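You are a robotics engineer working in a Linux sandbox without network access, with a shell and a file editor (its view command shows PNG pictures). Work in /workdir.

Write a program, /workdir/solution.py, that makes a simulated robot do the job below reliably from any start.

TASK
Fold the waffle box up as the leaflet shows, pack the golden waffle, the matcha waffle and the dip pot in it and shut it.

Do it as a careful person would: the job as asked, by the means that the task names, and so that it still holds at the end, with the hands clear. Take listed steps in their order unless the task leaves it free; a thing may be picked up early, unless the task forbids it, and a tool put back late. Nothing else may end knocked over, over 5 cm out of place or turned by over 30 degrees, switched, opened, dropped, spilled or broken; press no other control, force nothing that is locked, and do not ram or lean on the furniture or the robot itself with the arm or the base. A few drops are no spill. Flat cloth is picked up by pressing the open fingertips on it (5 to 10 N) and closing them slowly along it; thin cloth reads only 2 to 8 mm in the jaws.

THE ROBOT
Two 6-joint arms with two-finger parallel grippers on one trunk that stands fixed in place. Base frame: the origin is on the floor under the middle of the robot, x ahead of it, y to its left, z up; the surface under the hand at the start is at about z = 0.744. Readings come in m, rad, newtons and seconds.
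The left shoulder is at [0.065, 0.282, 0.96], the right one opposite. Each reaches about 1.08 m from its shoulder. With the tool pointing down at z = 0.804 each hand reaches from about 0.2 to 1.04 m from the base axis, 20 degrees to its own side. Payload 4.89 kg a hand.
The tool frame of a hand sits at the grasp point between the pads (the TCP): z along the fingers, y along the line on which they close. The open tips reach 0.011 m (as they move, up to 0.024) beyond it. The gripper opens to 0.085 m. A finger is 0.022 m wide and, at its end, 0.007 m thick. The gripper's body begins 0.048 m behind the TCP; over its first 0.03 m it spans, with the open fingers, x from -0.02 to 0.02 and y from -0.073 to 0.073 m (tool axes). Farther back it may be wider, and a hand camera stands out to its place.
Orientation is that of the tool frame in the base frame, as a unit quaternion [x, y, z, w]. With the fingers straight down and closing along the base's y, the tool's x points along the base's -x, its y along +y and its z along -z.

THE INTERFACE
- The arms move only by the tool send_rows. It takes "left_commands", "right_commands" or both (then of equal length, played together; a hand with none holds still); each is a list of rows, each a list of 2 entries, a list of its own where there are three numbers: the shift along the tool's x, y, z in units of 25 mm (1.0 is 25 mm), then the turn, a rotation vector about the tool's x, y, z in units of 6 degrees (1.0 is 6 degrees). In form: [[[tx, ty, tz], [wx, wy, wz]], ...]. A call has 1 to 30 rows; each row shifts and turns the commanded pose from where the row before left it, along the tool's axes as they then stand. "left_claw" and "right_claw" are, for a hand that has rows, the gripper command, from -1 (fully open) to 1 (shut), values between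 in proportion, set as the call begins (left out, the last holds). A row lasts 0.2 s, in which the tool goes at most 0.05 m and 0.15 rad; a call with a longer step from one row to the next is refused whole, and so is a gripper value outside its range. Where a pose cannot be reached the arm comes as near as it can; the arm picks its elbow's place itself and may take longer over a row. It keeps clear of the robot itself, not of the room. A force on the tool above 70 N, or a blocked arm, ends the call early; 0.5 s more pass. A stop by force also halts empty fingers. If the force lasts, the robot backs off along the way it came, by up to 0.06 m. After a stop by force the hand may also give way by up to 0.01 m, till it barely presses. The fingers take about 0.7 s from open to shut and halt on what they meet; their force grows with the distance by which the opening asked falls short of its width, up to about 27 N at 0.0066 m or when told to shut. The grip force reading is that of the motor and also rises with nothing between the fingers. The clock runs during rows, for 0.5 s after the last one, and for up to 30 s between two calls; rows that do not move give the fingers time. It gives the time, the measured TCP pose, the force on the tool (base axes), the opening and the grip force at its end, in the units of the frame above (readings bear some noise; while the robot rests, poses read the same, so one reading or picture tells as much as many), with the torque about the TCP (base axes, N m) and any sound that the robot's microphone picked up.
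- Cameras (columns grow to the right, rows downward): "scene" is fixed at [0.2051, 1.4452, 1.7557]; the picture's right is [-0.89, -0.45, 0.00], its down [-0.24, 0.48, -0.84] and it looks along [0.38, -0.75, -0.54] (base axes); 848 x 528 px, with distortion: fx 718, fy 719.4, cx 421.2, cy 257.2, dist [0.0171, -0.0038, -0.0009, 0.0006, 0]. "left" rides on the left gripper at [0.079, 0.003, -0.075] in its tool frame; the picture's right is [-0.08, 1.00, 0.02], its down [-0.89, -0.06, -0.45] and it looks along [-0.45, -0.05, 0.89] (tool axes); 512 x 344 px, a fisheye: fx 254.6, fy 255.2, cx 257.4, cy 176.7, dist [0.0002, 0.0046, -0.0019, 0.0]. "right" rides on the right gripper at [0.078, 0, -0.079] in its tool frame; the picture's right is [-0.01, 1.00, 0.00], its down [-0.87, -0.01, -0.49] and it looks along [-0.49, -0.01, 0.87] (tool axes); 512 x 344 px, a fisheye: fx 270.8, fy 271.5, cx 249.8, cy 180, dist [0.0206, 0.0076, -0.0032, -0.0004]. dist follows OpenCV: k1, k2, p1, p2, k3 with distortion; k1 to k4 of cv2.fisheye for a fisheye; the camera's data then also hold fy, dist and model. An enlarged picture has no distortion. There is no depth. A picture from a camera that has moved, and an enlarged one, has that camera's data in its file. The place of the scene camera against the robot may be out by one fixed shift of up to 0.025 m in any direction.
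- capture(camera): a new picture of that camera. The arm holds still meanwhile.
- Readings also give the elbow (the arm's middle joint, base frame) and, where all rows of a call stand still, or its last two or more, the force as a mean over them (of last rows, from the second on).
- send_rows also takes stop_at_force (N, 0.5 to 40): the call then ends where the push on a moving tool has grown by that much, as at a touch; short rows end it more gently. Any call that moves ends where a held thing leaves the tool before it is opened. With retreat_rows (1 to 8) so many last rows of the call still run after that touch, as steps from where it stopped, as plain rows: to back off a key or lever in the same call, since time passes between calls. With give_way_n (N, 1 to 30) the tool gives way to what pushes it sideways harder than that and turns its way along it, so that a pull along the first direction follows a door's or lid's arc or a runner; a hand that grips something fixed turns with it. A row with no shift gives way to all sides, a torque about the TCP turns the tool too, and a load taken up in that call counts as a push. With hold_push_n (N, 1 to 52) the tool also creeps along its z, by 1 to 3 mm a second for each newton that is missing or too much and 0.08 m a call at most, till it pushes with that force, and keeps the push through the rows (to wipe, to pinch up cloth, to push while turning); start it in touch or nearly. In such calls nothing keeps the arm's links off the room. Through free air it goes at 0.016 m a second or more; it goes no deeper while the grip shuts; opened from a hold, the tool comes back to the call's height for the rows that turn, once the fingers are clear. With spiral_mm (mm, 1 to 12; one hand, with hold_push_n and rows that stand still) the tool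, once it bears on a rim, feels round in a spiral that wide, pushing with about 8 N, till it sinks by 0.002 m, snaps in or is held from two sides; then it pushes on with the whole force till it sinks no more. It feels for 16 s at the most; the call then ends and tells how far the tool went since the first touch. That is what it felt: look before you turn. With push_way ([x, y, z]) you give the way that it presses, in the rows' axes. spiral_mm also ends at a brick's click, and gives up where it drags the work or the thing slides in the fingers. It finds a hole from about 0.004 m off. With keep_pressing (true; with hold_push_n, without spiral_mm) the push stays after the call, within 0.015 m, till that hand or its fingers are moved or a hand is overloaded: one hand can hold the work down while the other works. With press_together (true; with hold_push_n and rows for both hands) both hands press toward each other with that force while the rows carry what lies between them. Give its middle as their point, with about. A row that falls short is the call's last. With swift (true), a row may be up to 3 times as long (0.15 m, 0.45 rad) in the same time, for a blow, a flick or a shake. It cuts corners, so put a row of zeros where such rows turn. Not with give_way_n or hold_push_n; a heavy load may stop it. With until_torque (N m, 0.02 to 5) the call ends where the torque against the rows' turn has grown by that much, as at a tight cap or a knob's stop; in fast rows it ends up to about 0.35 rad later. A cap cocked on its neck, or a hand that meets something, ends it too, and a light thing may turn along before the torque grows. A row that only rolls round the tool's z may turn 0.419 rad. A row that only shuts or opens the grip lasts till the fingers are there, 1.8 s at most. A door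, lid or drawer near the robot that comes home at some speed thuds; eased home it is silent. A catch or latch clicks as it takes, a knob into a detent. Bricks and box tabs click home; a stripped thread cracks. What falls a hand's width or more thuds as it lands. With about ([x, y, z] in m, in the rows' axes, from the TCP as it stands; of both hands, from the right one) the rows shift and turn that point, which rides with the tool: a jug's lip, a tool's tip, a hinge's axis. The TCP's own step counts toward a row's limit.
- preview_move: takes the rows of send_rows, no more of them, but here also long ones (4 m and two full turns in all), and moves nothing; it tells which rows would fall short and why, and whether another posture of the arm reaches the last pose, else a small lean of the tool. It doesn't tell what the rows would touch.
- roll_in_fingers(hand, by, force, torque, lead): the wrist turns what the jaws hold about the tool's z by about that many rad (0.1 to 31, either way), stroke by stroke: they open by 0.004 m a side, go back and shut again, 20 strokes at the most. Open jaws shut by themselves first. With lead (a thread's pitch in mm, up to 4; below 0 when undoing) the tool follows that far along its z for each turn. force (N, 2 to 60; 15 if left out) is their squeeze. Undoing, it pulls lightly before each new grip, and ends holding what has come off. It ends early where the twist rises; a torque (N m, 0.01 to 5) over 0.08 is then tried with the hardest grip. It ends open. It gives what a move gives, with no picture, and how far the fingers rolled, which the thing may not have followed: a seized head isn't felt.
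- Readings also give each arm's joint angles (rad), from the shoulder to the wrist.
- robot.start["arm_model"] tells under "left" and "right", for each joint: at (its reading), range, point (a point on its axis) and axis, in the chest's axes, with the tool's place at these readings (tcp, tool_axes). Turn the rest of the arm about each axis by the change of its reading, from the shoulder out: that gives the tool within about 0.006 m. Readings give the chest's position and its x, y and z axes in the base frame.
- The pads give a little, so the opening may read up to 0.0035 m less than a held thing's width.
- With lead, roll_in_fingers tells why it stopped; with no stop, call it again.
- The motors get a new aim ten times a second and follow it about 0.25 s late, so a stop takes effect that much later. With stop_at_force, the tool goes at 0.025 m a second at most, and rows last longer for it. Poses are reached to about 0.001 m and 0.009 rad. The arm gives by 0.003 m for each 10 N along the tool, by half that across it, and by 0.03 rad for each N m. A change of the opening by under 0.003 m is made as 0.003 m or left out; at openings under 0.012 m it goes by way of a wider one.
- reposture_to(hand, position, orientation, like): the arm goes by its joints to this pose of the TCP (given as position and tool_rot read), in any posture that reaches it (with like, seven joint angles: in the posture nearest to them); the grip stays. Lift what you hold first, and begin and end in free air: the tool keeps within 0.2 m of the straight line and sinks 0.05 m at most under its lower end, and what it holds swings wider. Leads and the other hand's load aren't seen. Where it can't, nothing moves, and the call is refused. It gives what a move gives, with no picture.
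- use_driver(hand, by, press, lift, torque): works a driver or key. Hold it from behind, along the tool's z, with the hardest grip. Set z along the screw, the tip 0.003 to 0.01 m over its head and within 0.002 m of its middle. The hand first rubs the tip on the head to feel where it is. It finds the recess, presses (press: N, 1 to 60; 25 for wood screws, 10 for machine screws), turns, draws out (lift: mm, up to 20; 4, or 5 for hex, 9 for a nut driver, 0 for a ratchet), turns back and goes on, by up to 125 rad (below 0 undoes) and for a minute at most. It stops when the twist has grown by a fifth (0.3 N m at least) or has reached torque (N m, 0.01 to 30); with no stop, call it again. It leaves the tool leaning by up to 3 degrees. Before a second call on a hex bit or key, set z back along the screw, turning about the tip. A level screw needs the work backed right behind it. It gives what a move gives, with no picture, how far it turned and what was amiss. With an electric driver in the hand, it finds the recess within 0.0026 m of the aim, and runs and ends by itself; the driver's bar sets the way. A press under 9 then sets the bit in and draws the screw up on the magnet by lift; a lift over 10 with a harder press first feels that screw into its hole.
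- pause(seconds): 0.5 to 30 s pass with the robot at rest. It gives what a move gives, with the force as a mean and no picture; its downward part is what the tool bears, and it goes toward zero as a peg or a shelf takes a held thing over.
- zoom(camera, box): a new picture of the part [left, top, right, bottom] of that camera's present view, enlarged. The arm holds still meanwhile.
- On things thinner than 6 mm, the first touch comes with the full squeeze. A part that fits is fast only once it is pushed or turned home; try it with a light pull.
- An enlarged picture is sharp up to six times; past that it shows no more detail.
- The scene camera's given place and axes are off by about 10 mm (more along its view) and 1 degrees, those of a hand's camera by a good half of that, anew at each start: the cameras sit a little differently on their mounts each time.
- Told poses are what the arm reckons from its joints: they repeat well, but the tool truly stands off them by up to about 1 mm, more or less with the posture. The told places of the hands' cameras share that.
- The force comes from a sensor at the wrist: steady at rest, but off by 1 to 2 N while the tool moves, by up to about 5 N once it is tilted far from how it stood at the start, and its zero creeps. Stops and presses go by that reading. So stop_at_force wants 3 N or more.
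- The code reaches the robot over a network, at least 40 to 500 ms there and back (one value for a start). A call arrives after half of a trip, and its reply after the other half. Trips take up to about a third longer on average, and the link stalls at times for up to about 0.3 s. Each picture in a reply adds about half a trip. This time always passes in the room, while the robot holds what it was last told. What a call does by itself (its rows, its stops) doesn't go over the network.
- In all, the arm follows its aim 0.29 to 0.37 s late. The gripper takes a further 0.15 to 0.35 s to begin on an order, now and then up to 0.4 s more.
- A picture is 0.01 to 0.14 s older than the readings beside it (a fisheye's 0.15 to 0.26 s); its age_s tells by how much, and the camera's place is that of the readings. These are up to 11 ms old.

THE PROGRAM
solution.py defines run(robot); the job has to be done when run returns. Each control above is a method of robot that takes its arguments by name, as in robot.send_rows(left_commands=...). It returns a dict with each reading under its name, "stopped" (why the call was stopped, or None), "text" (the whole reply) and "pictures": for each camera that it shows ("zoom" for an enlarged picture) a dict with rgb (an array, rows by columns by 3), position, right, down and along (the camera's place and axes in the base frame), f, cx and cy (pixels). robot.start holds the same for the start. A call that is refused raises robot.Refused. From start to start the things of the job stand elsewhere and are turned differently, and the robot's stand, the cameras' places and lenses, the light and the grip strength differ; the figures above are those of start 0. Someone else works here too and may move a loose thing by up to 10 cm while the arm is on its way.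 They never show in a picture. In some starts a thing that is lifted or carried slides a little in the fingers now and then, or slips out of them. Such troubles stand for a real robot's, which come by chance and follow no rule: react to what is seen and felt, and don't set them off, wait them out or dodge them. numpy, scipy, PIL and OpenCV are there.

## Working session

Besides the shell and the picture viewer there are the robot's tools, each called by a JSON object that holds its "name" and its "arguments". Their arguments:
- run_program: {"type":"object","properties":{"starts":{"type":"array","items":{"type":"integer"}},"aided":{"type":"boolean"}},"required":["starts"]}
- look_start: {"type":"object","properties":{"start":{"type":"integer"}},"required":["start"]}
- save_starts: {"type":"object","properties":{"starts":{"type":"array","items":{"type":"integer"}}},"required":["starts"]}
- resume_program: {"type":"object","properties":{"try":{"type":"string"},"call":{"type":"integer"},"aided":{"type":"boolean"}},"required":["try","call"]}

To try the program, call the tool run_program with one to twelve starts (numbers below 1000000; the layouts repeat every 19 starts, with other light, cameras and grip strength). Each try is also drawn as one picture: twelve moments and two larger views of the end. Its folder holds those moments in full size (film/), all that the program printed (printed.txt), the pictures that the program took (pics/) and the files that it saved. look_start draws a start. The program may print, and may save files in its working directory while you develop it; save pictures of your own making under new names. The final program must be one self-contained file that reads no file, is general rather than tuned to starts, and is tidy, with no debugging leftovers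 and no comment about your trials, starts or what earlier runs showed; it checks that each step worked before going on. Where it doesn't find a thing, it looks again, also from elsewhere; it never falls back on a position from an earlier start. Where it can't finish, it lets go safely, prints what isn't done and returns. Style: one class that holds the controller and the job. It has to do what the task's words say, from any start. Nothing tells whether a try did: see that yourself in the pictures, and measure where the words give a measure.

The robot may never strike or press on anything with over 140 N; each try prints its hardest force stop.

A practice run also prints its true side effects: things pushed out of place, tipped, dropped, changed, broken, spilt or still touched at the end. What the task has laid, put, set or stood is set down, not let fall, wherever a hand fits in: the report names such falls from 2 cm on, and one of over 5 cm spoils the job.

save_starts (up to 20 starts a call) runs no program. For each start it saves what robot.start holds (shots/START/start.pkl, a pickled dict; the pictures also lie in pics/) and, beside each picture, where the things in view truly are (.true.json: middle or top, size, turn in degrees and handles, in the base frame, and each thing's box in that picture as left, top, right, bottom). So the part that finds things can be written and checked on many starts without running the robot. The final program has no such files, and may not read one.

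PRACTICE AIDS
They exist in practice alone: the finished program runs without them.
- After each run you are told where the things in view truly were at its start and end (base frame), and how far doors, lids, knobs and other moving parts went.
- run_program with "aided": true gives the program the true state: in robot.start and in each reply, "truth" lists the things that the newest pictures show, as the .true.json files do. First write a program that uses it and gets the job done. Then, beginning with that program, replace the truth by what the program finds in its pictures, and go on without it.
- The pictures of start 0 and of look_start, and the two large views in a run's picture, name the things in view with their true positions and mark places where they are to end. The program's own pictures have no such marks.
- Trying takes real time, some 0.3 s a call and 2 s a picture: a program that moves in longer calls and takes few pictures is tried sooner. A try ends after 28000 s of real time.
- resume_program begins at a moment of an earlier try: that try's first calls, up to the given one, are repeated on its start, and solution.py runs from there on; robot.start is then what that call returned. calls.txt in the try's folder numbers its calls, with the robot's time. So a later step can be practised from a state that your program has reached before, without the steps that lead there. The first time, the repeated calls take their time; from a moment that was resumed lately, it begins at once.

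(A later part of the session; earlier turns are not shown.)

{"name": "run_program", "arguments": {"starts": [97,99,100,101,102,105,106,107,109,110,112,113], "aided": true}}

```text
start 97: the program ran to its end; ended at 2238 s after 794 calls; force stops 0; side effects: none; picture: runs/067_start97/film.png
truly, at the start (base frame, m): waffle box middle [0.812, 0.155, 0.75], turned 7.0 degrees; golden waffle middle [1.043, 0.084, 0.758], turned -103.0 degrees; waffle box inside top [0.812, 0.157, 0.751], turned 7.0 degrees; matcha waffle middle [0.925, -0.134, 0.758], turned -170.0 degrees; dip pot middle [1.045, -0.147, 0.76], turned 116.0 degrees; waffle box left lid wing middle [0.681, 0.346, 0.75], turned to 0.0 degrees (shut 90.0, open 0.0); waffle box left back ear middle [0.683, 0.243, 0.75], turned to 0.0 degrees (shut 90.0, open 0.0); waffle box lid middle [0.788, 0.355, 0.75], turned to 0.0 degrees (shut 90.0, open 0.0); waffle box lid flap middle [0.777, 0.448, 0.75], turned to 0.0 degrees (shut 90.0, open 0.0); waffle box back wall middle [0.8, 0.258, 0.75], turned to -0.0 degrees (shut 90.0, open 0.0); waffle box left side middle [0.695, 0.141, 0.75], turned to -0.0 degrees (shut 90.0, open 0.0); waffle box left front ear middle [0.707, 0.039, 0.75], turned to -0.0 degrees (shut 90.0, open 0.0); waffle box inner wall middle [0.831, -0.006, 0.75], turned to -0.0 degrees (shut 90.0, open 0.0); waffle box right lid wing middle [0.894, 0.371, 0.75], turned to 0.0 degrees (shut 90.0, open 0.0); waffle box wall top middle [0.828, 0.023, 0.75], turned to -0.0 degrees (shut 90.0, open 0.0); waffle box right back ear middle [0.917, 0.271, 0.75], turned to 0.0 degrees (shut 90.0, open 0.0)
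truly, at the end (base frame, m): 
truly, parts that move: waffle box left lid wing turns from 90 (shut) to 0 (open) degrees: 0 at the start, 0 to 160.7 on the way, 94.8 at the end; waffle box left back ear turns from 90 (shut) to 0 (open) degrees: 0 at the start, -34.2 to 144.6 on the way, 89.5 at the end; waffle box lid turns from 90 (shut) to 0 (open) degrees: 0 at the start, -0.1 to 93.1 on the way, 93.1 at the end; waffle box lid flap turns from 90 (shut) to 0 (open) degrees: 0 at the start, 0 to 117.8 on the way, 86.6 at the end; waffle box back wall turns from 90 (shut) to 0 (open) degrees: -0 at the start, -0 to 90.5 on the way, 87.7 at the end; waffle box left side turns from 90 (shut) to 0 (open) degrees: -0 at the start, -0 to 148.2 on the way, 90 at the end; waffle box left front ear turns from 90 (shut) to 0 (open) degrees: -0 at the start, -34.3 to 147.1 on the way, 89.6 at the end; waffle box inner wall turns from 90 (shut) to 0 (open) degrees: -0 at the start, -0 to 109.4 on the way, 92.6 at the end

start 99: the program ran to its end; ended at 1933 s after 691 calls; force stops 0; side effects: none; picture: runs/067_start99/film.png
truly, at the start (base frame, m): waffle box middle [0.775, 0.021, 0.743], turned -175.0 degrees; golden waffle middle [0.71, -0.399, 0.752], turned -164.0 degrees; waffle box inside top [0.775, 0.019, 0.744], turned -175.0 degrees; matcha waffle middle [0.868, -0.502, 0.752], turned 32.0 degrees; dip pot middle [0.893, -0.363, 0.754], turned -135.0 degrees; waffle box right front ear middle [0.647, 0.112, 0.743], turned to -0.0 degrees (shut 90.0, open 0.0); waffle box right side middle [0.657, 0.01, 0.743], turned to -0.0 degrees (shut 90.0, open 0.0); waffle box front wall middle [0.765, 0.124, 0.743], turned to -0.0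 degrees (shut 90.0, open 0.0); waffle box wall top middle [0.762, 0.154, 0.743], turned to -0.0 degrees (shut 90.0, open 0.0); waffle box right back ear middle [0.667, -0.092, 0.743], turned to 0.0 degrees (shut 90.0, open 0.0); waffle box inner wall middle [0.759, 0.183, 0.743], turned to -0.0 degrees (shut 90.0, open 0.0); waffle box right lid wing middle [0.687, -0.193, 0.743], turned to 0.0 degrees (shut 90.0, open 0.0); waffle box back wall middle [0.785, -0.082, 0.743], turned to -0.0 degrees (shut 90.0, open 0.0); waffle box lid flap middle [0.803, -0.272, 0.743], turned to 0.0 degrees (shut 90.0, open 0.0)
truly, at the end (base frame, m): waffle box middle [0.706, 0.108, 0.743], turned -177.0 degrees; golden waffle middle [0.757, 0.111, 0.755], turned -87.0 degrees; waffle box inside top [0.706, 0.107, 0.744], turned -177.0 degrees; matcha waffle middle [0.843, -0.478, 0.752], turned 70.0 degrees; dip pot middle [0.893, -0.363, 0.754], turned -135.0 degrees
truly, parts that move: waffle box right front ear turns from 90 (shut) to 0 (open) degrees: -0 at the start, -43.1 to 143.8 on the way, 89.6 at the end; waffle box right side turns from 90 (shut) to 0 (open) degrees: -0 at the start, -0 to 150.3 on the way, 88.8 at the end; waffle box front wall turns from 90 (shut) to 0 (open) degrees: -0 at the start, -0 to 90.5 on the way, 89.6 at the end; waffle box wall top turns from 90 (shut) to 0 (open) degrees: -0 at the start, -0 to 96.6 on the way, 76.7 at the end; waffle box right back ear turns from 90 (shut) to 0 (open) degrees: 0 at the start, -43 to 145.1 on the way, 84.6 at the end; waffle box inner wall turns from 90 (shut) to 0 (open) degrees: -0 at the start, -0 to 110.1 on the way, 102.3 at the end; waffle box right lid wing turns from 90 (shut) to 0 (open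) degrees: 0 at the start, 0 to 162.8 on the way, 96.8 at the end; waffle box back wall turns from 90 (shut) to 0 (open) degrees: -0 at the start, -0 to 90.5 on the way, 32.4 at the end
Gave up because the matcha waffle can't be brought to the box. Not done: pack (matcha waffle); push aside (matcha waffle); pack (dip pot); raise lid (back wall, lid, flap); shut (back wall, lid, flap).

start 100: the program ran to its end; ended at 2252 s after 782 calls; force stops 0; side effects: none; picture: runs/067_start100/film.png
truly, at the start (base frame, m): waffle box middle [0.829, 0.152, 0.736], turned 31.0 degrees; golden waffle middle [0.919, -0.22, 0.743], turned 135.0 degrees; waffle box inside top [0.828, 0.154, 0.737], turned 31.0 degrees; matcha waffle middle [1.05, -0.296, 0.743], turned -68.0 degrees; dip pot middle [0.762, -0.253, 0.746], turned 42.0 degrees; waffle box left back ear middle [0.675, 0.18, 0.736], turned to 0.0 degrees (shut 90.0, open 0.0); waffle box left side middle [0.727, 0.092, 0.736], turned to -0.0 degrees (shut 90.0, open 0.0); waffle box back wall middle [0.776, 0.241, 0.736], turned to -0.0 degrees (shut 90.0, open 0.0); waffle box left lid wing middle [0.633, 0.274, 0.736], turned to 0.0 degrees (shut 90.0, open 0.0); waffle box lid middle [0.727, 0.325, 0.736], turned to 0.0 degrees (shut 90.0, open 0.0); waffle box left front ear middle [0.779, 0.004, 0.736], turned to -0.0 degrees (shut 90.0, open 0.0); waffle box front wall middle [0.881, 0.063, 0.736], turned to -0.0 degrees (shut 90.0, open 0.0); waffle box right back ear middle [0.878, 0.3, 0.736], turned to 0.0 degrees (shut 90.0, open 0.0); waffle box lid flap middle [0.679, 0.406, 0.736], turned to 0.0 degrees (shut 90.0, open 0.0); waffle box right side middle [0.931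, 0.212, 0.736], turned to -0.0 degrees (shut 90.0, open 0.0); waffle box wall top middle [0.897, 0.037, 0.736], turned to -0.0 degrees (shut 90.0, open 0.0)
truly, at the end (base frame, m): 
truly, parts that move: waffle box left back ear turns from 90 (shut) to 0 (open) degrees: 0 at the start, -35.3 to 144.9 on the way, 89.5 at the end; waffle box left side turns from 90 (shut) to 0 (open) degrees: -0 at the start, -0 to 148.4 on the way, 89.6 at the end; waffle box back wall turns from 90 (shut) to 0 (open) degrees: -0 at the start, -0 to 90.5 on the way, 87.6 at the end; waffle box left lid wing turns from 90 (shut) to 0 (open) degrees: 0 at the start, 0 to 162.3 on the way, 95.8 at the end; waffle box lid turns from 90 (shut) to 0 (open) degrees: 0 at the start, 0 to 92.5 on the way, 92.5 at the end; waffle box left front ear turns from 90 (shut) to 0 (open) degrees: -0 at the start, -35.3 to 145.8 on the way, 89.6 at the end; waffle box front wall turns from 90 (shut) to 0 (open) degrees: -0 at the start, -0 to 90.5 on the way, 89.5 at the end; waffle box right back ear turns from 90 (shut) to 0 (open) degrees: 0 at the start, -31.2 to 145 on the way, 89.5 at the end

start 101: the program ran to its end; ended at 537 s after 188 calls; force stops 1, the hardest at 85 N; side effects: none; picture: runs/067_start101/film.png
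truly, at the start (base frame, m): waffle box middle [0.777, 0.012, 0.733], turned -2.0 degrees; golden waffle middle [0.903, -0.308, 0.742], turned -7.0 degrees; waffle box inside top [0.777, 0.014, 0.735], turned -2.0 degrees; matcha waffle middle [0.721, -0.436, 0.742], turned 64.0 degrees; dip pot middle [0.868, -0.399, 0.745], turned 68.0 degrees; waffle box left back ear middle [0.663, 0.119, 0.733], turned to 0.0 degrees (shut 90.0, open 0.0); waffle box left side middle [0.659, 0.017, 0.733], turned to -0.0 degrees (shut 90.0, open 0.0); waffle box left lid wing middle [0.678, 0.22, 0.733], turned to 0.0 degrees (shut 90.0, open 0.0); waffle box left front ear middle [0.655, -0.086, 0.733], turned to -0.0 degrees (shut 90.0, open 0.0); waffle box back wall middle [0.781, 0.115, 0.733], turned to -0.0 degrees (shut 90.0, open 0.0); waffle box lid middle [0.785, 0.213, 0.733], turned to 0.0 degrees (shut 90.0, open 0.0); waffle box front wall middle [0.772, -0.091, 0.733], turned to -0.0 degrees (shut 90.0, open 0.0); waffle box wall top middle [0.771, -0.121, 0.733], turned to -0.0 degrees (shut 90.0, open 0.0); waffle box inner wall middle [0.77, -0.151, 0.733], turned to -0.0 degrees (shut 90.0, open 0.0); waffle box lid flap middle [0.788, 0.306, 0.733], turned to 0.0 degrees (shut 90.0, open 0.0)
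truly, at the end (base frame, m): waffle box middle [0.775, 0.013, 0.733], turned -2.0 degrees; waffle box inside top [0.775, 0.014, 0.735], turned -2.0 degrees; matcha waffle middle [0.721, -0.436, 0.742], turned 64.0 degrees; waffle box front wall middle [0.771, -0.09, 0.733], turned to 0.0 degrees (shut 90.0, open 0.0); waffle box right side middle [0.893, 0.008, 0.733], turned to 0.1 degrees (shut 90.0, open 0.0); waffle box wall top middle [0.77, -0.12, 0.733], turned to -0.0 degrees (shut 90.0, open 0.0); waffle box right front ear middle [0.889, -0.094, 0.733], turned to 0.0 degrees (shut 90.0, open 0.0); waffle box inner wall middle [0.769, -0.15, 0.733], turned to -0.0 degrees (shut 90.0, open 0.0); waffle box back wall middle [0.779, 0.116, 0.733], turned to -0.0 degrees (shut 90.0, open 0.0); waffle box left side middle [0.657, 0.017, 0.733], turned to 0.0 degrees (shut 90.0, open 0.0); waffle box left front ear middle [0.653, -0.085, 0.733], turned to 0.0 degrees (shut 90.0, open 0.0); waffle box right back ear middle [0.897, 0.111, 0.733], turned to 0.0 degrees (shut 90.0, open 0.0); waffle box left back ear middle [0.661, 0.12, 0.733], turned to 0.4 degrees (shut 90.0, open 0.0); waffle box leaflet middle [1.049, -0.04, 0.864], turned -96.0 degrees; waffle box lid middle [0.783, 0.214, 0.733], turned to 0.0 degrees (shut 90.0, open 0.0); waffle box right lid wing middle [0.89, 0.213, 0.733], turned to 0.0 degrees (shut 90.0, open 0.0)
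truly, parts that move: waffle box left back ear turns from 90 (shut) to 0 (open) degrees: 0 at the start, 0 to 0.4 on the way, 0.4 at the end; waffle box left side turns from 90 (shut) to 0 (open) degrees: -0 at the start, -0 to -0 on the way, 0 at the end; waffle box left lid wing turns from 90 (shut) to 0 (open) degrees: 0 at the start, 0 to 0 on the way, 0 at the end; waffle box left front ear turns from 90 (shut) to 0 (open) degrees: -0 at the start, -0 to -0 on the way, 0 at the end; waffle box back wall turns from 90 (shut) to 0 (open) degrees: -0 at the start, -0 to -0 on the way, -0 at the end; waffle box lid turns from 90 (shut) to 0 (open) degrees: 0 at the start, 0 to 0 on the way, 0 at the end; waffle box front wall turns from 90 (shut) to 0 (open) degrees: -0 at the start, -0 to -0 on the way, 0 at the end; waffle box wall top turns from 90 (shut) to 0 (open) degrees: -0 at the start, -0 to -0 on the way, -0 at the end
Gave up because the left arm stopped: stopped in row 8 (left hand): the force on the tool passed its limit at 85 N (the readings are from after the stop); the commanded pose is now the measured one. Not done: fold up (left side); fold up (right side); fold ear (right back ear); fold ear (left back ear); fold ear (right front ear); fold ear (left front ear); break wall (front wall, wall top, inner wall); roll front (front wall, wall top, inner wall); break wall (back wall, lid, flap); fold up (left wing); fold up (right wing); fold up (flap); pack (golden waffle); push aside (golden waffle); pack (matcha waffle); push aside (matcha waffle); pack (dip pot); raise lid (back wall, lid, flap); shut (back wall, lid, flap).

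start 102: the program ran to its end; ended at 2457 s after 852 calls; force stops 0; side effects: none; picture: runs/067_start102/film.png
truly, at the start (base frame, m): waffle box middle [0.702, 0.353, 0.734], turned 53.0 degrees; golden waffle middle [0.917, 0.234, 0.742], turned 174.0 degrees; waffle box inside top [0.7, 0.354, 0.736], turned 53.0 degrees; matcha waffle middle [0.884, 0.067, 0.742], turned 32.0 degrees; dip pot middle [0.964, 0.033, 0.744], turned -9.0 degrees; waffle box back wall middle [0.62, 0.416, 0.734], turned to -0.0 degrees (shut 90.0, open 0.0); waffle box right back ear middle [0.692, 0.509, 0.734], turned to 0.0 degrees (shut 90.0, open 0.0); waffle box lid middle [0.542, 0.475, 0.734], turned to 0.0 degrees (shut 90.0, open 0.0); waffle box right lid wing middle [0.604, 0.562, 0.734], turned to 0.0 degrees (shut 90.0, open 0.0); waffle box right side middle [0.773, 0.447, 0.734], turned to -0.0 degrees (shut 90.0, open 0.0); waffle box left back ear middle [0.549, 0.321, 0.734], turned to 0.0 degrees (shut 90.0, open 0.0); waffle box left lid wing middle [0.474, 0.392, 0.734], turned to 0.0 degrees (shut 90.0, open 0.0); waffle box lid flap middle [0.468, 0.532, 0.734], turned to 0.0 degrees (shut 90.0, open 0.0); waffle box left side middle [0.63, 0.259, 0.734], turned to 0.0 degrees (shut 90.0, open 0.0); waffle box front wall middle [0.784, 0.29, 0.734], turned to -0.0 degrees (shut 90.0, open 0.0); waffle box right front ear middle [0.855, 0.384, 0.734], turned to -0.0 degrees (shut 90.0, open 0.0)
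truly, at the end (base frame, m): 
truly, parts that move: waffle box back wall turns from 90 (shut) to 0 (open) degrees: -0 at the start, -0.2 to 90.5 on the way, 87.7 at the end; waffle box right back ear turns from 90 (shut) to 0 (open) degrees: 0 at the start, -40.3 to 145 on the way, 89.5 at the end; waffle box lid turns from 90 (shut) to 0 (open) degrees: 0 at the start, -0.1 to 92.9 on the way, 92.9 at the end; waffle box right lid wing turns from 90 (shut) to 0 (open) degrees: 0 at the start, 0 to 161.2 on the way, 95.2 at the end; waffle box right side turns from 90 (shut) to 0 (open) degrees: -0 at the start, -0 to 149.6 on the way, 90.2 at the end; waffle box left back ear turns from 90 (shut) to 0 (open) degrees: 0 at the start, -47.9 to 145.2 on the way, 89.5 at the end; waffle box left lid wing turns from 90 (shut) to 0 (open) degrees: 0 at the start, 0 to 161.9 on the way, 95.5 at the end; waffle box lid flap turns from 90 (shut) to 0 (open) degrees: 0 at the start, 0 to 112 on the way, 86.9 at the end

start 105: the program ran to its end; ended at 2384 s after 787 calls; force stops 0; side effects: none; picture: runs/067_start105/film.png
truly, at the start (base frame, m): waffle box middle [0.805, 0.022, 0.734], turned 149.0 degrees; golden waffle middle [0.667, -0.356, 0.742], turned 168.0 degrees; waffle box inside top [0.804, 0.02, 0.735], turned 149.0 degrees; matcha waffle middle [0.801, -0.366, 0.742], turned 64.0 degrees; dip pot middle [0.874, -0.457, 0.743], turned -38.0 degrees; waffle box right back ear middle [0.651, -0.005, 0.734], turned to 0.0 degrees (shut 90.0, open 0.0); waffle box right side middle [0.704, 0.083, 0.734], turned to 0.0 degrees (shut 90.0, open 0.0); waffle box right lid wing middle [0.608, -0.098, 0.734], turned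 to 0.0 degrees (shut 90.0, open 0.0); waffle box back wall middle [0.752, -0.066, 0.734], turned to -0.0 degrees (shut 90.0, open 0.0); waffle box right front ear middle [0.757, 0.171, 0.734], turned to -0.0 degrees (shut 90.0, open 0.0); waffle box lid flap middle [0.653, -0.23, 0.734], turned to 0.0 degrees (shut 90.0, open 0.0); waffle box lid middle [0.701, -0.15, 0.734], turned to -0.0 degrees (shut 90.0, open 0.0); waffle box front wall middle [0.859, 0.11, 0.734], turned to -0.0 degrees (shut 90.0, open 0.0); waffle box wall top middle [0.874, 0.136, 0.734], turned to -0.0 degrees (shut 90.0, open 0.0); waffle box left back ear middle [0.853, -0.127, 0.734], turned to 0.0 degrees (shut 90.0, open 0.0)
truly, at the end (base frame, m): waffle box middle [0.749, 0.076, 0.734], turned 167.0 degrees; golden waffle middle [0.801, 0.059, 0.745], turned -103.0 degrees; waffle box inside top [0.749, 0.074, 0.735], turned 167.0 degrees; matcha waffle middle [0.754, 0.071, 0.745], turned 77.0 degrees; dip pot middle [0.699, 0.084, 0.746], turned -24.0 degrees
truly, parts that move: waffle box right back ear turns from 90 (shut) to 0 (open) degrees: 0 at the start, -40.4 to 146.2 on the way, 89.5 at the end; waffle box right side turns from 90 (shut) to 0 (open) degrees: 0 at the start, 0 to 149.7 on the way, 89.6 at the end; waffle box right lid wing turns from 90 (shut) to 0 (open) degrees: 0 at the start, 0 to 161.5 on the way, 95.6 at the end; waffle box back wall turns from 90 (shut) to 0 (open) degrees: -0 at the start, -0.2 to 90.5 on the way, 87.9 at the end; waffle box right front ear turns from 90 (shut) to 0 (open) degrees: -0 at the start, -40.5 to 145.4 on the way, 89.6 at the end; waffle box lid flap turns from 90 (shut) to 0 (open) degrees: 0 at the start,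 0 to 116.4 on the way, 87.8 at the end; waffle box lid turns from 90 (shut) to 0 (open) degrees: -0 at the start, -0 to 91.9 on the way, 91.9 at the end; waffle box front wall turns from 90 (shut) to 0 (open) degrees: -0 at the start, -0 to 90.5 on the way, 89.5 at the end

start 106: the program ran to its end; ended at 2308 s after 806 calls; force stops 0; side effects: none; picture: runs/067_start106/film.png
truly, at the start (base frame, m): waffle box middle [0.76, 0.197, 0.735], turned 12.0 degrees; golden waffle middle [0.673, -0.162, 0.743], turned 104.0 degrees; waffle box inside top [0.76, 0.199, 0.736], turned 12.0 degrees; matcha waffle middle [0.763, -0.077, 0.743], turned 111.0 degrees; dip pot middle [1.067, -0.292, 0.745], turned -13.0 degrees; waffle box left back ear middle [0.624, 0.274, 0.735], turned to 0.0 degrees (shut 90.0, open 0.0); waffle box left side middle [0.645, 0.173, 0.735], turned to -0.0 degrees (shut 90.0, open 0.0); waffle box back wall middle [0.74, 0.298, 0.735], turned to -0.0 degrees (shut 90.0, open 0.0); waffle box left lid wing middle [0.614, 0.376, 0.735], turned to 0.0 degrees (shut 90.0, open 0.0); waffle box lid middle [0.72, 0.394, 0.735], turned to 0.0 degrees (shut 90.0, open 0.0); waffle box left front ear middle [0.666, 0.073, 0.735], turned to -0.0 degrees (shut 90.0, open 0.0); waffle box front wall middle [0.781, 0.096, 0.735], turned to -0.0 degrees (shut 90.0, open 0.0); waffle box right back ear middle [0.855, 0.321, 0.735], turned to 0.0 degrees (shut 90.0, open 0.0); waffle box wall top middle [0.787, 0.067, 0.735], turned to -0.0 degrees (shut 90.0, open 0.0); waffle box right side middle [0.876, 0.221, 0.735], turned to -0.0 degrees (shut 90.0, open 0.0); waffle box lid flap middle [0.701, 0.486, 0.735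], turned to 0.0 degrees (shut 90.0, open 0.0)
truly, at the end (base frame, m): 
truly, parts that move: waffle box left back ear turns from 90 (shut) to 0 (open) degrees: 0 at the start, -30.8 to 146.8 on the way, 89.4 at the end; waffle box left side turns from 90 (shut) to 0 (open) degrees: -0 at the start, -0 to 147.5 on the way, 89.3 at the end; waffle box back wall turns from 90 (shut) to 0 (open) degrees: -0 at the start, -0 to 90.5 on the way, 87.6 at the end; waffle box left lid wing turns from 90 (shut) to 0 (open) degrees: 0 at the start, 0 to 161.1 on the way, 95.1 at the end; waffle box lid turns from 90 (shut) to 0 (open) degrees: 0 at the start, -0.2 to 92.1 on the way, 92.1 at the end; waffle box left front ear turns from 90 (shut) to 0 (open) degrees: -0 at the start, -30.9 to 143.9 on the way, 89.6 at the end; waffle box front wall turns from 90 (shut) to 0 (open) degrees: -0 at the start, -0 to 90.5 on the way, 89.5 at the end; waffle box right back ear turns from 90 (shut) to 0 (open) degrees: 0 at the start, -36.2 to 145.3 on the way, 89.4 at the end

start 107: the program ran to its end; ended at 1986 s after 682 calls; force stops 0; side effects: none; picture: runs/067_start107/film.png
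truly, at the start (base frame, m): waffle box middle [0.779, -0.097, 0.739], turned 157.0 degrees; golden waffle middle [0.637, -0.455, 0.748], turned -98.0 degrees; waffle box inside top [0.779, -0.099, 0.741], turned 157.0 degrees; matcha waffle middle [0.781, -0.493, 0.748], turned 70.0 degrees; dip pot middle [0.88, -0.58, 0.749], turned -125.0 degrees; waffle box right side middle [0.671, -0.051, 0.739], turned to 0.0 degrees (shut 90.0, open 0.0); waffle box right back ear middle [0.63, -0.145, 0.739], turned to 0.0 degrees (shut 90.0, open 0.0); waffle box right front ear middle [0.711, 0.043, 0.739], turned to -0.0 degrees (shut 90.0, open 0.0); waffle box lid flap middle [0.664, -0.368, 0.739], turned to 0.0 degrees (shut 90.0, open 0.0); waffle box right lid wing middle [0.6, -0.243, 0.739], turned to 0.0 degrees (shut 90.0, open 0.0); waffle box lid middle [0.7, -0.282, 0.739], turned to 0.0 degrees (shut 90.0, open 0.0); waffle box back wall middle [0.739, -0.192, 0.739], turned to -0.0 degrees (shut 90.0, open 0.0); waffle box front wall middle [0.82, -0.002, 0.739], turned to -0.0 degrees (shut 90.0, open 0.0); waffle box wall top middle [0.831, 0.025, 0.739], turned to -0.0 degrees (shut 90.0, open 0.0); waffle box inner wall middle [0.843, 0.052, 0.739], turned to -0.0 degrees (shut 90.0, open 0.0); waffle box left lid wing middle [0.798, -0.328, 0.739], turned to 0.0 degrees (shut 90.0, open 0.0)
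truly, at the end (base frame, m): waffle box middle [0.774, 0.072, 0.739], turned 180.0 degrees; golden waffle middle [0.833, 0.068, 0.751], turned -90.0 degrees; waffle box inside top [0.774, 0.07, 0.741], turned 180.0 degrees; matcha waffle middle [0.784, 0.068, 0.751], turned 90.0 degrees
truly, parts that move: waffle box right side turns from 90 (shut) to 0 (open) degrees: 0 at the start, 0 to 148.4 on the way, 90.2 at the end; waffle box right back ear turns from 90 (shut) to 0 (open) degrees: 0 at the start, -35.1 to 144.8 on the way, 89.5 at the end; waffle box right front ear turns from 90 (shut) to 0 (open) degrees: -0 at the start, -35.2 to 144.9 on the way, 89.6 at the end; waffle box lid flap turns from 90 (shut) to 0 (open) degrees: 0 at the start, 0 to 113 on the way, 87.4 at the end; waffle box right lid wing turns from 90 (shut) to 0 (open) degrees: 0 at the start, 0 to 160.4 on the way, 91.3 at the end; waffle box lid turns from 90 (shut) to 0 (open) degrees: 0 at the start, -0.1 to 92.3 on the way, 92.3 at the end; waffle box back wall turns from 90 (shut) to 0 (open) degrees: -0 at the start, -0.1 to 90.5 on the way, 87.6 at the end; waffle box front wall turns from 90 (shut) to 0 (open) degrees: -0 at the start, -0 to 90.5 on the way, 89.5 at the end

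start 109: the program ran to its end; ended at 2234 s after 867 calls; force stops 0; side effects: none; picture: runs/067_start109/film.png
truly, at the start (base frame, m): waffle box middle [0.752, 0.183, 0.744], turned 29.0 degrees; golden waffle middle [0.79, -0.396, 0.753], turned 95.0 degrees; waffle box inside top [0.751, 0.184, 0.745], turned 29.0 degrees; matcha waffle middle [1.016, -0.279, 0.753], turned 147.0 degrees; dip pot middle [0.952, -0.139, 0.755], turned 68.0 degrees; waffle box left back ear middle [0.599, 0.214, 0.744], turned to 0.0 degrees (shut 90.0, open 0.0); waffle box left lid wing middle [0.558, 0.308, 0.744], turned to 0.0 degrees (shut 90.0, open 0.0); waffle box back wall middle [0.701, 0.273, 0.744], turned to -0.0 degrees (shut 90.0, open 0.0); waffle box lid middle [0.653, 0.358, 0.744], turned to -0.0 degrees (shut 90.0, open 0.0); waffle box left side middle [0.649, 0.125, 0.744], turned to 0.0 degrees (shut 90.0, open 0.0); waffle box lid flap middle [0.607, 0.439, 0.744], turned to 0.0 degrees (shut 90.0, open 0.0); waffle box right lid wing middle [0.745, 0.414, 0.744], turned to 0.0 degrees (shut 90.0, open 0.0); waffle box right back ear middle [0.804, 0.33, 0.744], turned to 0.0 degrees (shut 90.0, open 0.0); waffle box left front ear middle [0.7, 0.035, 0.744], turned to -0.0 degrees (shut 90.0, open 0.0); waffle box front wall middle [0.803, 0.093, 0.744], turned to -0.0 degrees (shut 90.0, open 0.0); waffle box right side middle [0.855, 0.241, 0.744], turned to -0.0 degrees (shut 90.0, open 0.0)
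truly, at the end (base frame, m): waffle box middle [0.732, 0.096, 0.744], turned 7.0 degrees
truly, parts that move: waffle box left back ear turns from 90 (shut) to 0 (open) degrees: 0 at the start, -33.6 to 145.5 on the way, 89.5 at the end; waffle box left lid wing turns from 90 (shut) to 0 (open) degrees: 0 at the start, 0 to 161.8 on the way, 93.6 at the end; waffle box back wall turns from 90 (shut) to 0 (open) degrees: -0 at the start, -0.1 to 90.5 on the way, 87.6 at the end; waffle box lid turns from 90 (shut) to 0 (open) degrees: -0 at the start, -0 to 92.6 on the way, 92.6 at the end; waffle box left side turns from 90 (shut) to 0 (open) degrees: 0 at the start, 0 to 148.1 on the way, 90.1 at the end; waffle box lid flap turns from 90 (shut) to 0 (open) degrees: 0 at the start, 0 to 114.7 on the way, 87.1 at the end; waffle box right lid wing turns from 90 (shut) to 0 (open) degrees: 0 at the start, 0 to 159.3 on the way, 90.1 at the end; waffle box right back ear turns from 90 (shut) to 0 (open) degrees: 0 at the start, -37.9 to 145.9 on the way, 89.5 at the end

start 110: the program ran to its end; ended at 2342 s after 808 calls; force stops 0; side effects: none; picture: runs/067_start110/film.png
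truly, at the start (base frame, m): waffle box middle [0.809, 0.232, 0.736], turned 155.0 degrees; golden waffle middle [0.966, -0.261, 0.746], turned 3.0 degrees; waffle box inside top [0.808, 0.231, 0.738], turned 155.0 degrees; matcha waffle middle [0.824, -0.238, 0.746], turned 96.0 degrees; dip pot middle [0.939, -0.057, 0.746], turned -75.0 degrees; waffle box right back ear middle [0.659, 0.188, 0.736], turned to 0.0 degrees (shut 90.0, open 0.0); waffle box right lid wing middle [0.626, 0.091, 0.736], turned to 0.0 degrees (shut 90.0, open 0.0); waffle box right side middle [0.701, 0.282, 0.736], turned to 0.0 degrees (shut 90.0, open 0.0); waffle box back wall middle [0.766, 0.138, 0.736], turned to -0.0 degrees (shut 90.0, open 0.0); waffle box lid middle [0.725, 0.049, 0.736], turned to -0.0 degrees (shut 90.0, open 0.0); waffle box right front ear middle [0.744, 0.375, 0.736], turned to -0.0 degrees (shut 90.0, open 0.0); waffle box lid flap middle [0.686, -0.036, 0.736], turned to 0.0 degrees (shut 90.0, open 0.0); waffle box front wall middle [0.852, 0.326, 0.736], turned to -0.0 degrees (shut 90.0, open 0.0); waffle box left back ear middle [0.873, 0.09, 0.736], turned to 0.0 degrees (shut 90.0, open 0.0); waffle box wall top middle [0.864, 0.354, 0.736], turned to -0.0 degrees (shut 90.0, open 0.0); waffle box left lid wing middle [0.821, 0.002, 0.736], turned to 0.0 degrees (shut 90.0, open 0.0)
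truly, at the end (base frame, m): waffle box middle [0.715, 0.309, 0.736], turned -168.0 degrees; golden waffle middle [0.769, 0.323, 0.749], turned -78.0 degrees; waffle box inside top [0.715, 0.308, 0.738], turned -168.0 degrees; matcha waffle middle [0.724, 0.303, 0.749], turned 101.0 degrees; dip pot middle [0.673, 0.298, 0.749], turned -73.0 degrees
truly, parts that move: waffle box right back ear turns from 90 (shut) to 0 (open) degrees: 0 at the start, -34.3 to 143.2 on the way, 89.4 at the end; waffle box right lid wing turns from 90 (shut) to 0 (open) degrees: 0 at the start, 0 to 163.8 on the way, 96.3 at the end; waffle box right side turns from 90 (shut) to 0 (open) degrees: 0 at the start, 0 to 148.2 on the way, 89.3 at the end; waffle box back wall turns from 90 (shut) to 0 (open) degrees: -0 at the start, -0 to 90.5 on the way, 87.6 at the end; waffle box lid turns from 90 (shut) to 0 (open) degrees: -0 at the start, -0.1 to 92.1 on the way, 92.1 at the end; waffle box right front ear turns from 90 (shut) to 0 (open) degrees: -0 at the start, -34.3 to 148.7 on the way, 89.6 at the end; waffle box lid flap turns from 90 (shut) to 0 (open) degrees: 0 at the start, 0 to 114.9 on the way, 87.6 at the end; waffle box front wall turns from 90 (shut) to 0 (open) degrees: -0 at the start, -0 to 90.5 on the way, 89.5 at the end

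start 112: the program ran to its end; ended at 2456 s after 894 calls; force stops 0; side effects: none; picture: runs/067_start112/film.png
truly, at the start (base frame, m): waffle box middle [0.827, 0.318, 0.74], turned 36.0 degrees; golden waffle middle [0.791, -0.139, 0.749], turned -7.0 degrees; waffle box inside top [0.826, 0.32, 0.742], turned 36.0 degrees; matcha waffle middle [1.053, -0.097, 0.749], turned 169.0 degrees; dip pot middle [0.762, 0.021, 0.75], turned 114.0 degrees; waffle box left back ear middle [0.672, 0.333, 0.74], turned to 0.0 degrees (shut 90.0, open 0.0); waffle box left lid wing middle [0.621, 0.423, 0.74], turned to 0.0 degrees (shut 90.0, open 0.0); waffle box back wall middle [0.767, 0.402, 0.74], turned to -0.0 degrees (shut 90.0, open 0.0); waffle box lid middle [0.71, 0.482, 0.74], turned to 0.0 degrees (shut 90.0, open 0.0); waffle box left side middle [0.731, 0.25, 0.74], turned to -0.0 degrees (shut 90.0, open 0.0); waffle box lid flap middle [0.656, 0.558, 0.74], turned to 0.0 degrees (shut 90.0, open 0.0); waffle box right lid wing middle [0.796, 0.547, 0.74], turned to 0.0 degrees (shut 90.0, open 0.0); waffle box right back ear middle [0.864, 0.47, 0.74], turned to 0.0 degrees (shut 90.0, open 0.0); waffle box right side middle [0.924, 0.387, 0.74], turned to -0.0 degrees (shut 90.0, open 0.0); waffle box left front ear middle [0.791, 0.166, 0.74], turned to -0.0 degrees (shut 90.0, open 0.0); waffle box front wall middle [0.887, 0.234, 0.74], turned to -0.0 degrees (shut 90.0, open 0.0)
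truly, at the end (base frame, m): 
truly, parts that move: waffle box left back ear turns from 90 (shut) to 0 (open) degrees: 0 at the start, -36.4 to 145.8 on the way, 89.5 at the end; waffle box left lid wing turns from 90 (shut) to 0 (open) degrees: 0 at the start, 0 to 159.3 on the way, 93.5 at the end; waffle box back wall turns from 90 (shut) to 0 (open) degrees: -0 at the start, -0.3 to 90.5 on the way, 87.6 at the end; waffle box lid turns from 90 (shut) to 0 (open) degrees: 0 at the start, -0.1 to 91.5 on the way, 91.5 at the end; waffle box left side turns from 90 (shut) to 0 (open) degrees: -0 at the start, -0 to 148.7 on the way, 90 at the end; waffle box lid flap turns from 90 (shut) to 0 (open) degrees: 0 at the start, 0 to 113.9 on the way, 88.1 at the end; waffle box right lid wing turns from 90 (shut) to 0 (open) degrees: 0 at the start, 0 to 159.8 on the way, 93.6 at the end; waffle box right back ear turns from 90 (shut) to 0 (open) degrees: 0 at the start, -39.8 to 143.8 on the way, 89.5 at the end

start 113: the program ran to its end; ended at 2620 s after 890 calls; force stops 0; side effects: none; picture: runs/067_start113/film.png
truly, at the start (base frame, m): waffle box middle [0.754, 0.427, 0.743], turned 77.0 degrees; golden waffle middle [0.831, 0.11, 0.751], turned -168.0 degrees; waffle box inside top [0.752, 0.427, 0.745], turned 77.0 degrees; matcha waffle middle [1.087, 0.278, 0.751], turned 82.0 degrees; dip pot middle [0.724, 0.191, 0.753], turned 62.0 degrees; waffle box lid flap middle [0.466, 0.492, 0.743], turned to 0.0 degrees (shut 90.0, open 0.0); waffle box lid middle [0.557, 0.471, 0.743], turned to 0.0 degrees (shut 90.0, open 0.0); waffle box left lid wing middle [0.531, 0.367, 0.743], turned to 0.0 degrees (shut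 90.0, open 0.0); waffle box right lid wing middle [0.578, 0.577, 0.743], turned to 0.0 degrees (shut 90.0, open 0.0); waffle box back wall middle [0.653, 0.45, 0.743], turned to -0.0 degrees (shut 90.0, open 0.0); waffle box left back ear middle [0.628, 0.334, 0.743], turned to 0.0 degrees (shut 90.0, open 0.0); waffle box right back ear middle [0.68, 0.565, 0.743], turned to 0.0 degrees (shut 90.0, open 0.0); waffle box left side middle [0.728, 0.312, 0.743], turned to -0.0 degrees (shut 90.0, open 0.0); waffle box right side middle [0.78, 0.542, 0.743], turned to -0.0 degrees (shut 90.0, open 0.0)
truly, at the end (base frame, m): waffle box middle [0.539, 0.467, 0.743], turned 43.0 degrees
truly, parts that move: waffle box lid flap turns from 90 (shut) to 0 (open) degrees: 0 at the start, 0 to 111.9 on the way, 86.3 at the end; waffle box lid turns from 90 (shut) to 0 (open) degrees: 0 at the start, -0.1 to 93.5 on the way, 93.5 at the end; waffle box left lid wing turns from 90 (shut) to 0 (open) degrees: 0 at the start, -0.7 to 163.2 on the way, 95.4 at the end; waffle box right lid wing turns from 90 (shut) to 0 (open) degrees: 0 at the start, 0 to 158.5 on the way, 93.9 at the end; waffle box back wall turns from 90 (shut) to 0 (open) degrees: -0 at the start, -0.3 to 90.5 on the way, 87.7 at the end; waffle box left back ear turns from 90 (shut) to 0 (open) degrees: 0 at the start, -43.2 to 148.2 on the way, 89.5 at the end; waffle box right back ear turns from 90 (shut) to 0 (open) degrees: 0 at the start, -40.1 to 144.5 on the way, 89.5 at the end; waffle box left side turns from 90 (shut) to 0 (open) degrees: -0 at the start, -0 to 150.4 on the way, 90.1 at the end
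```

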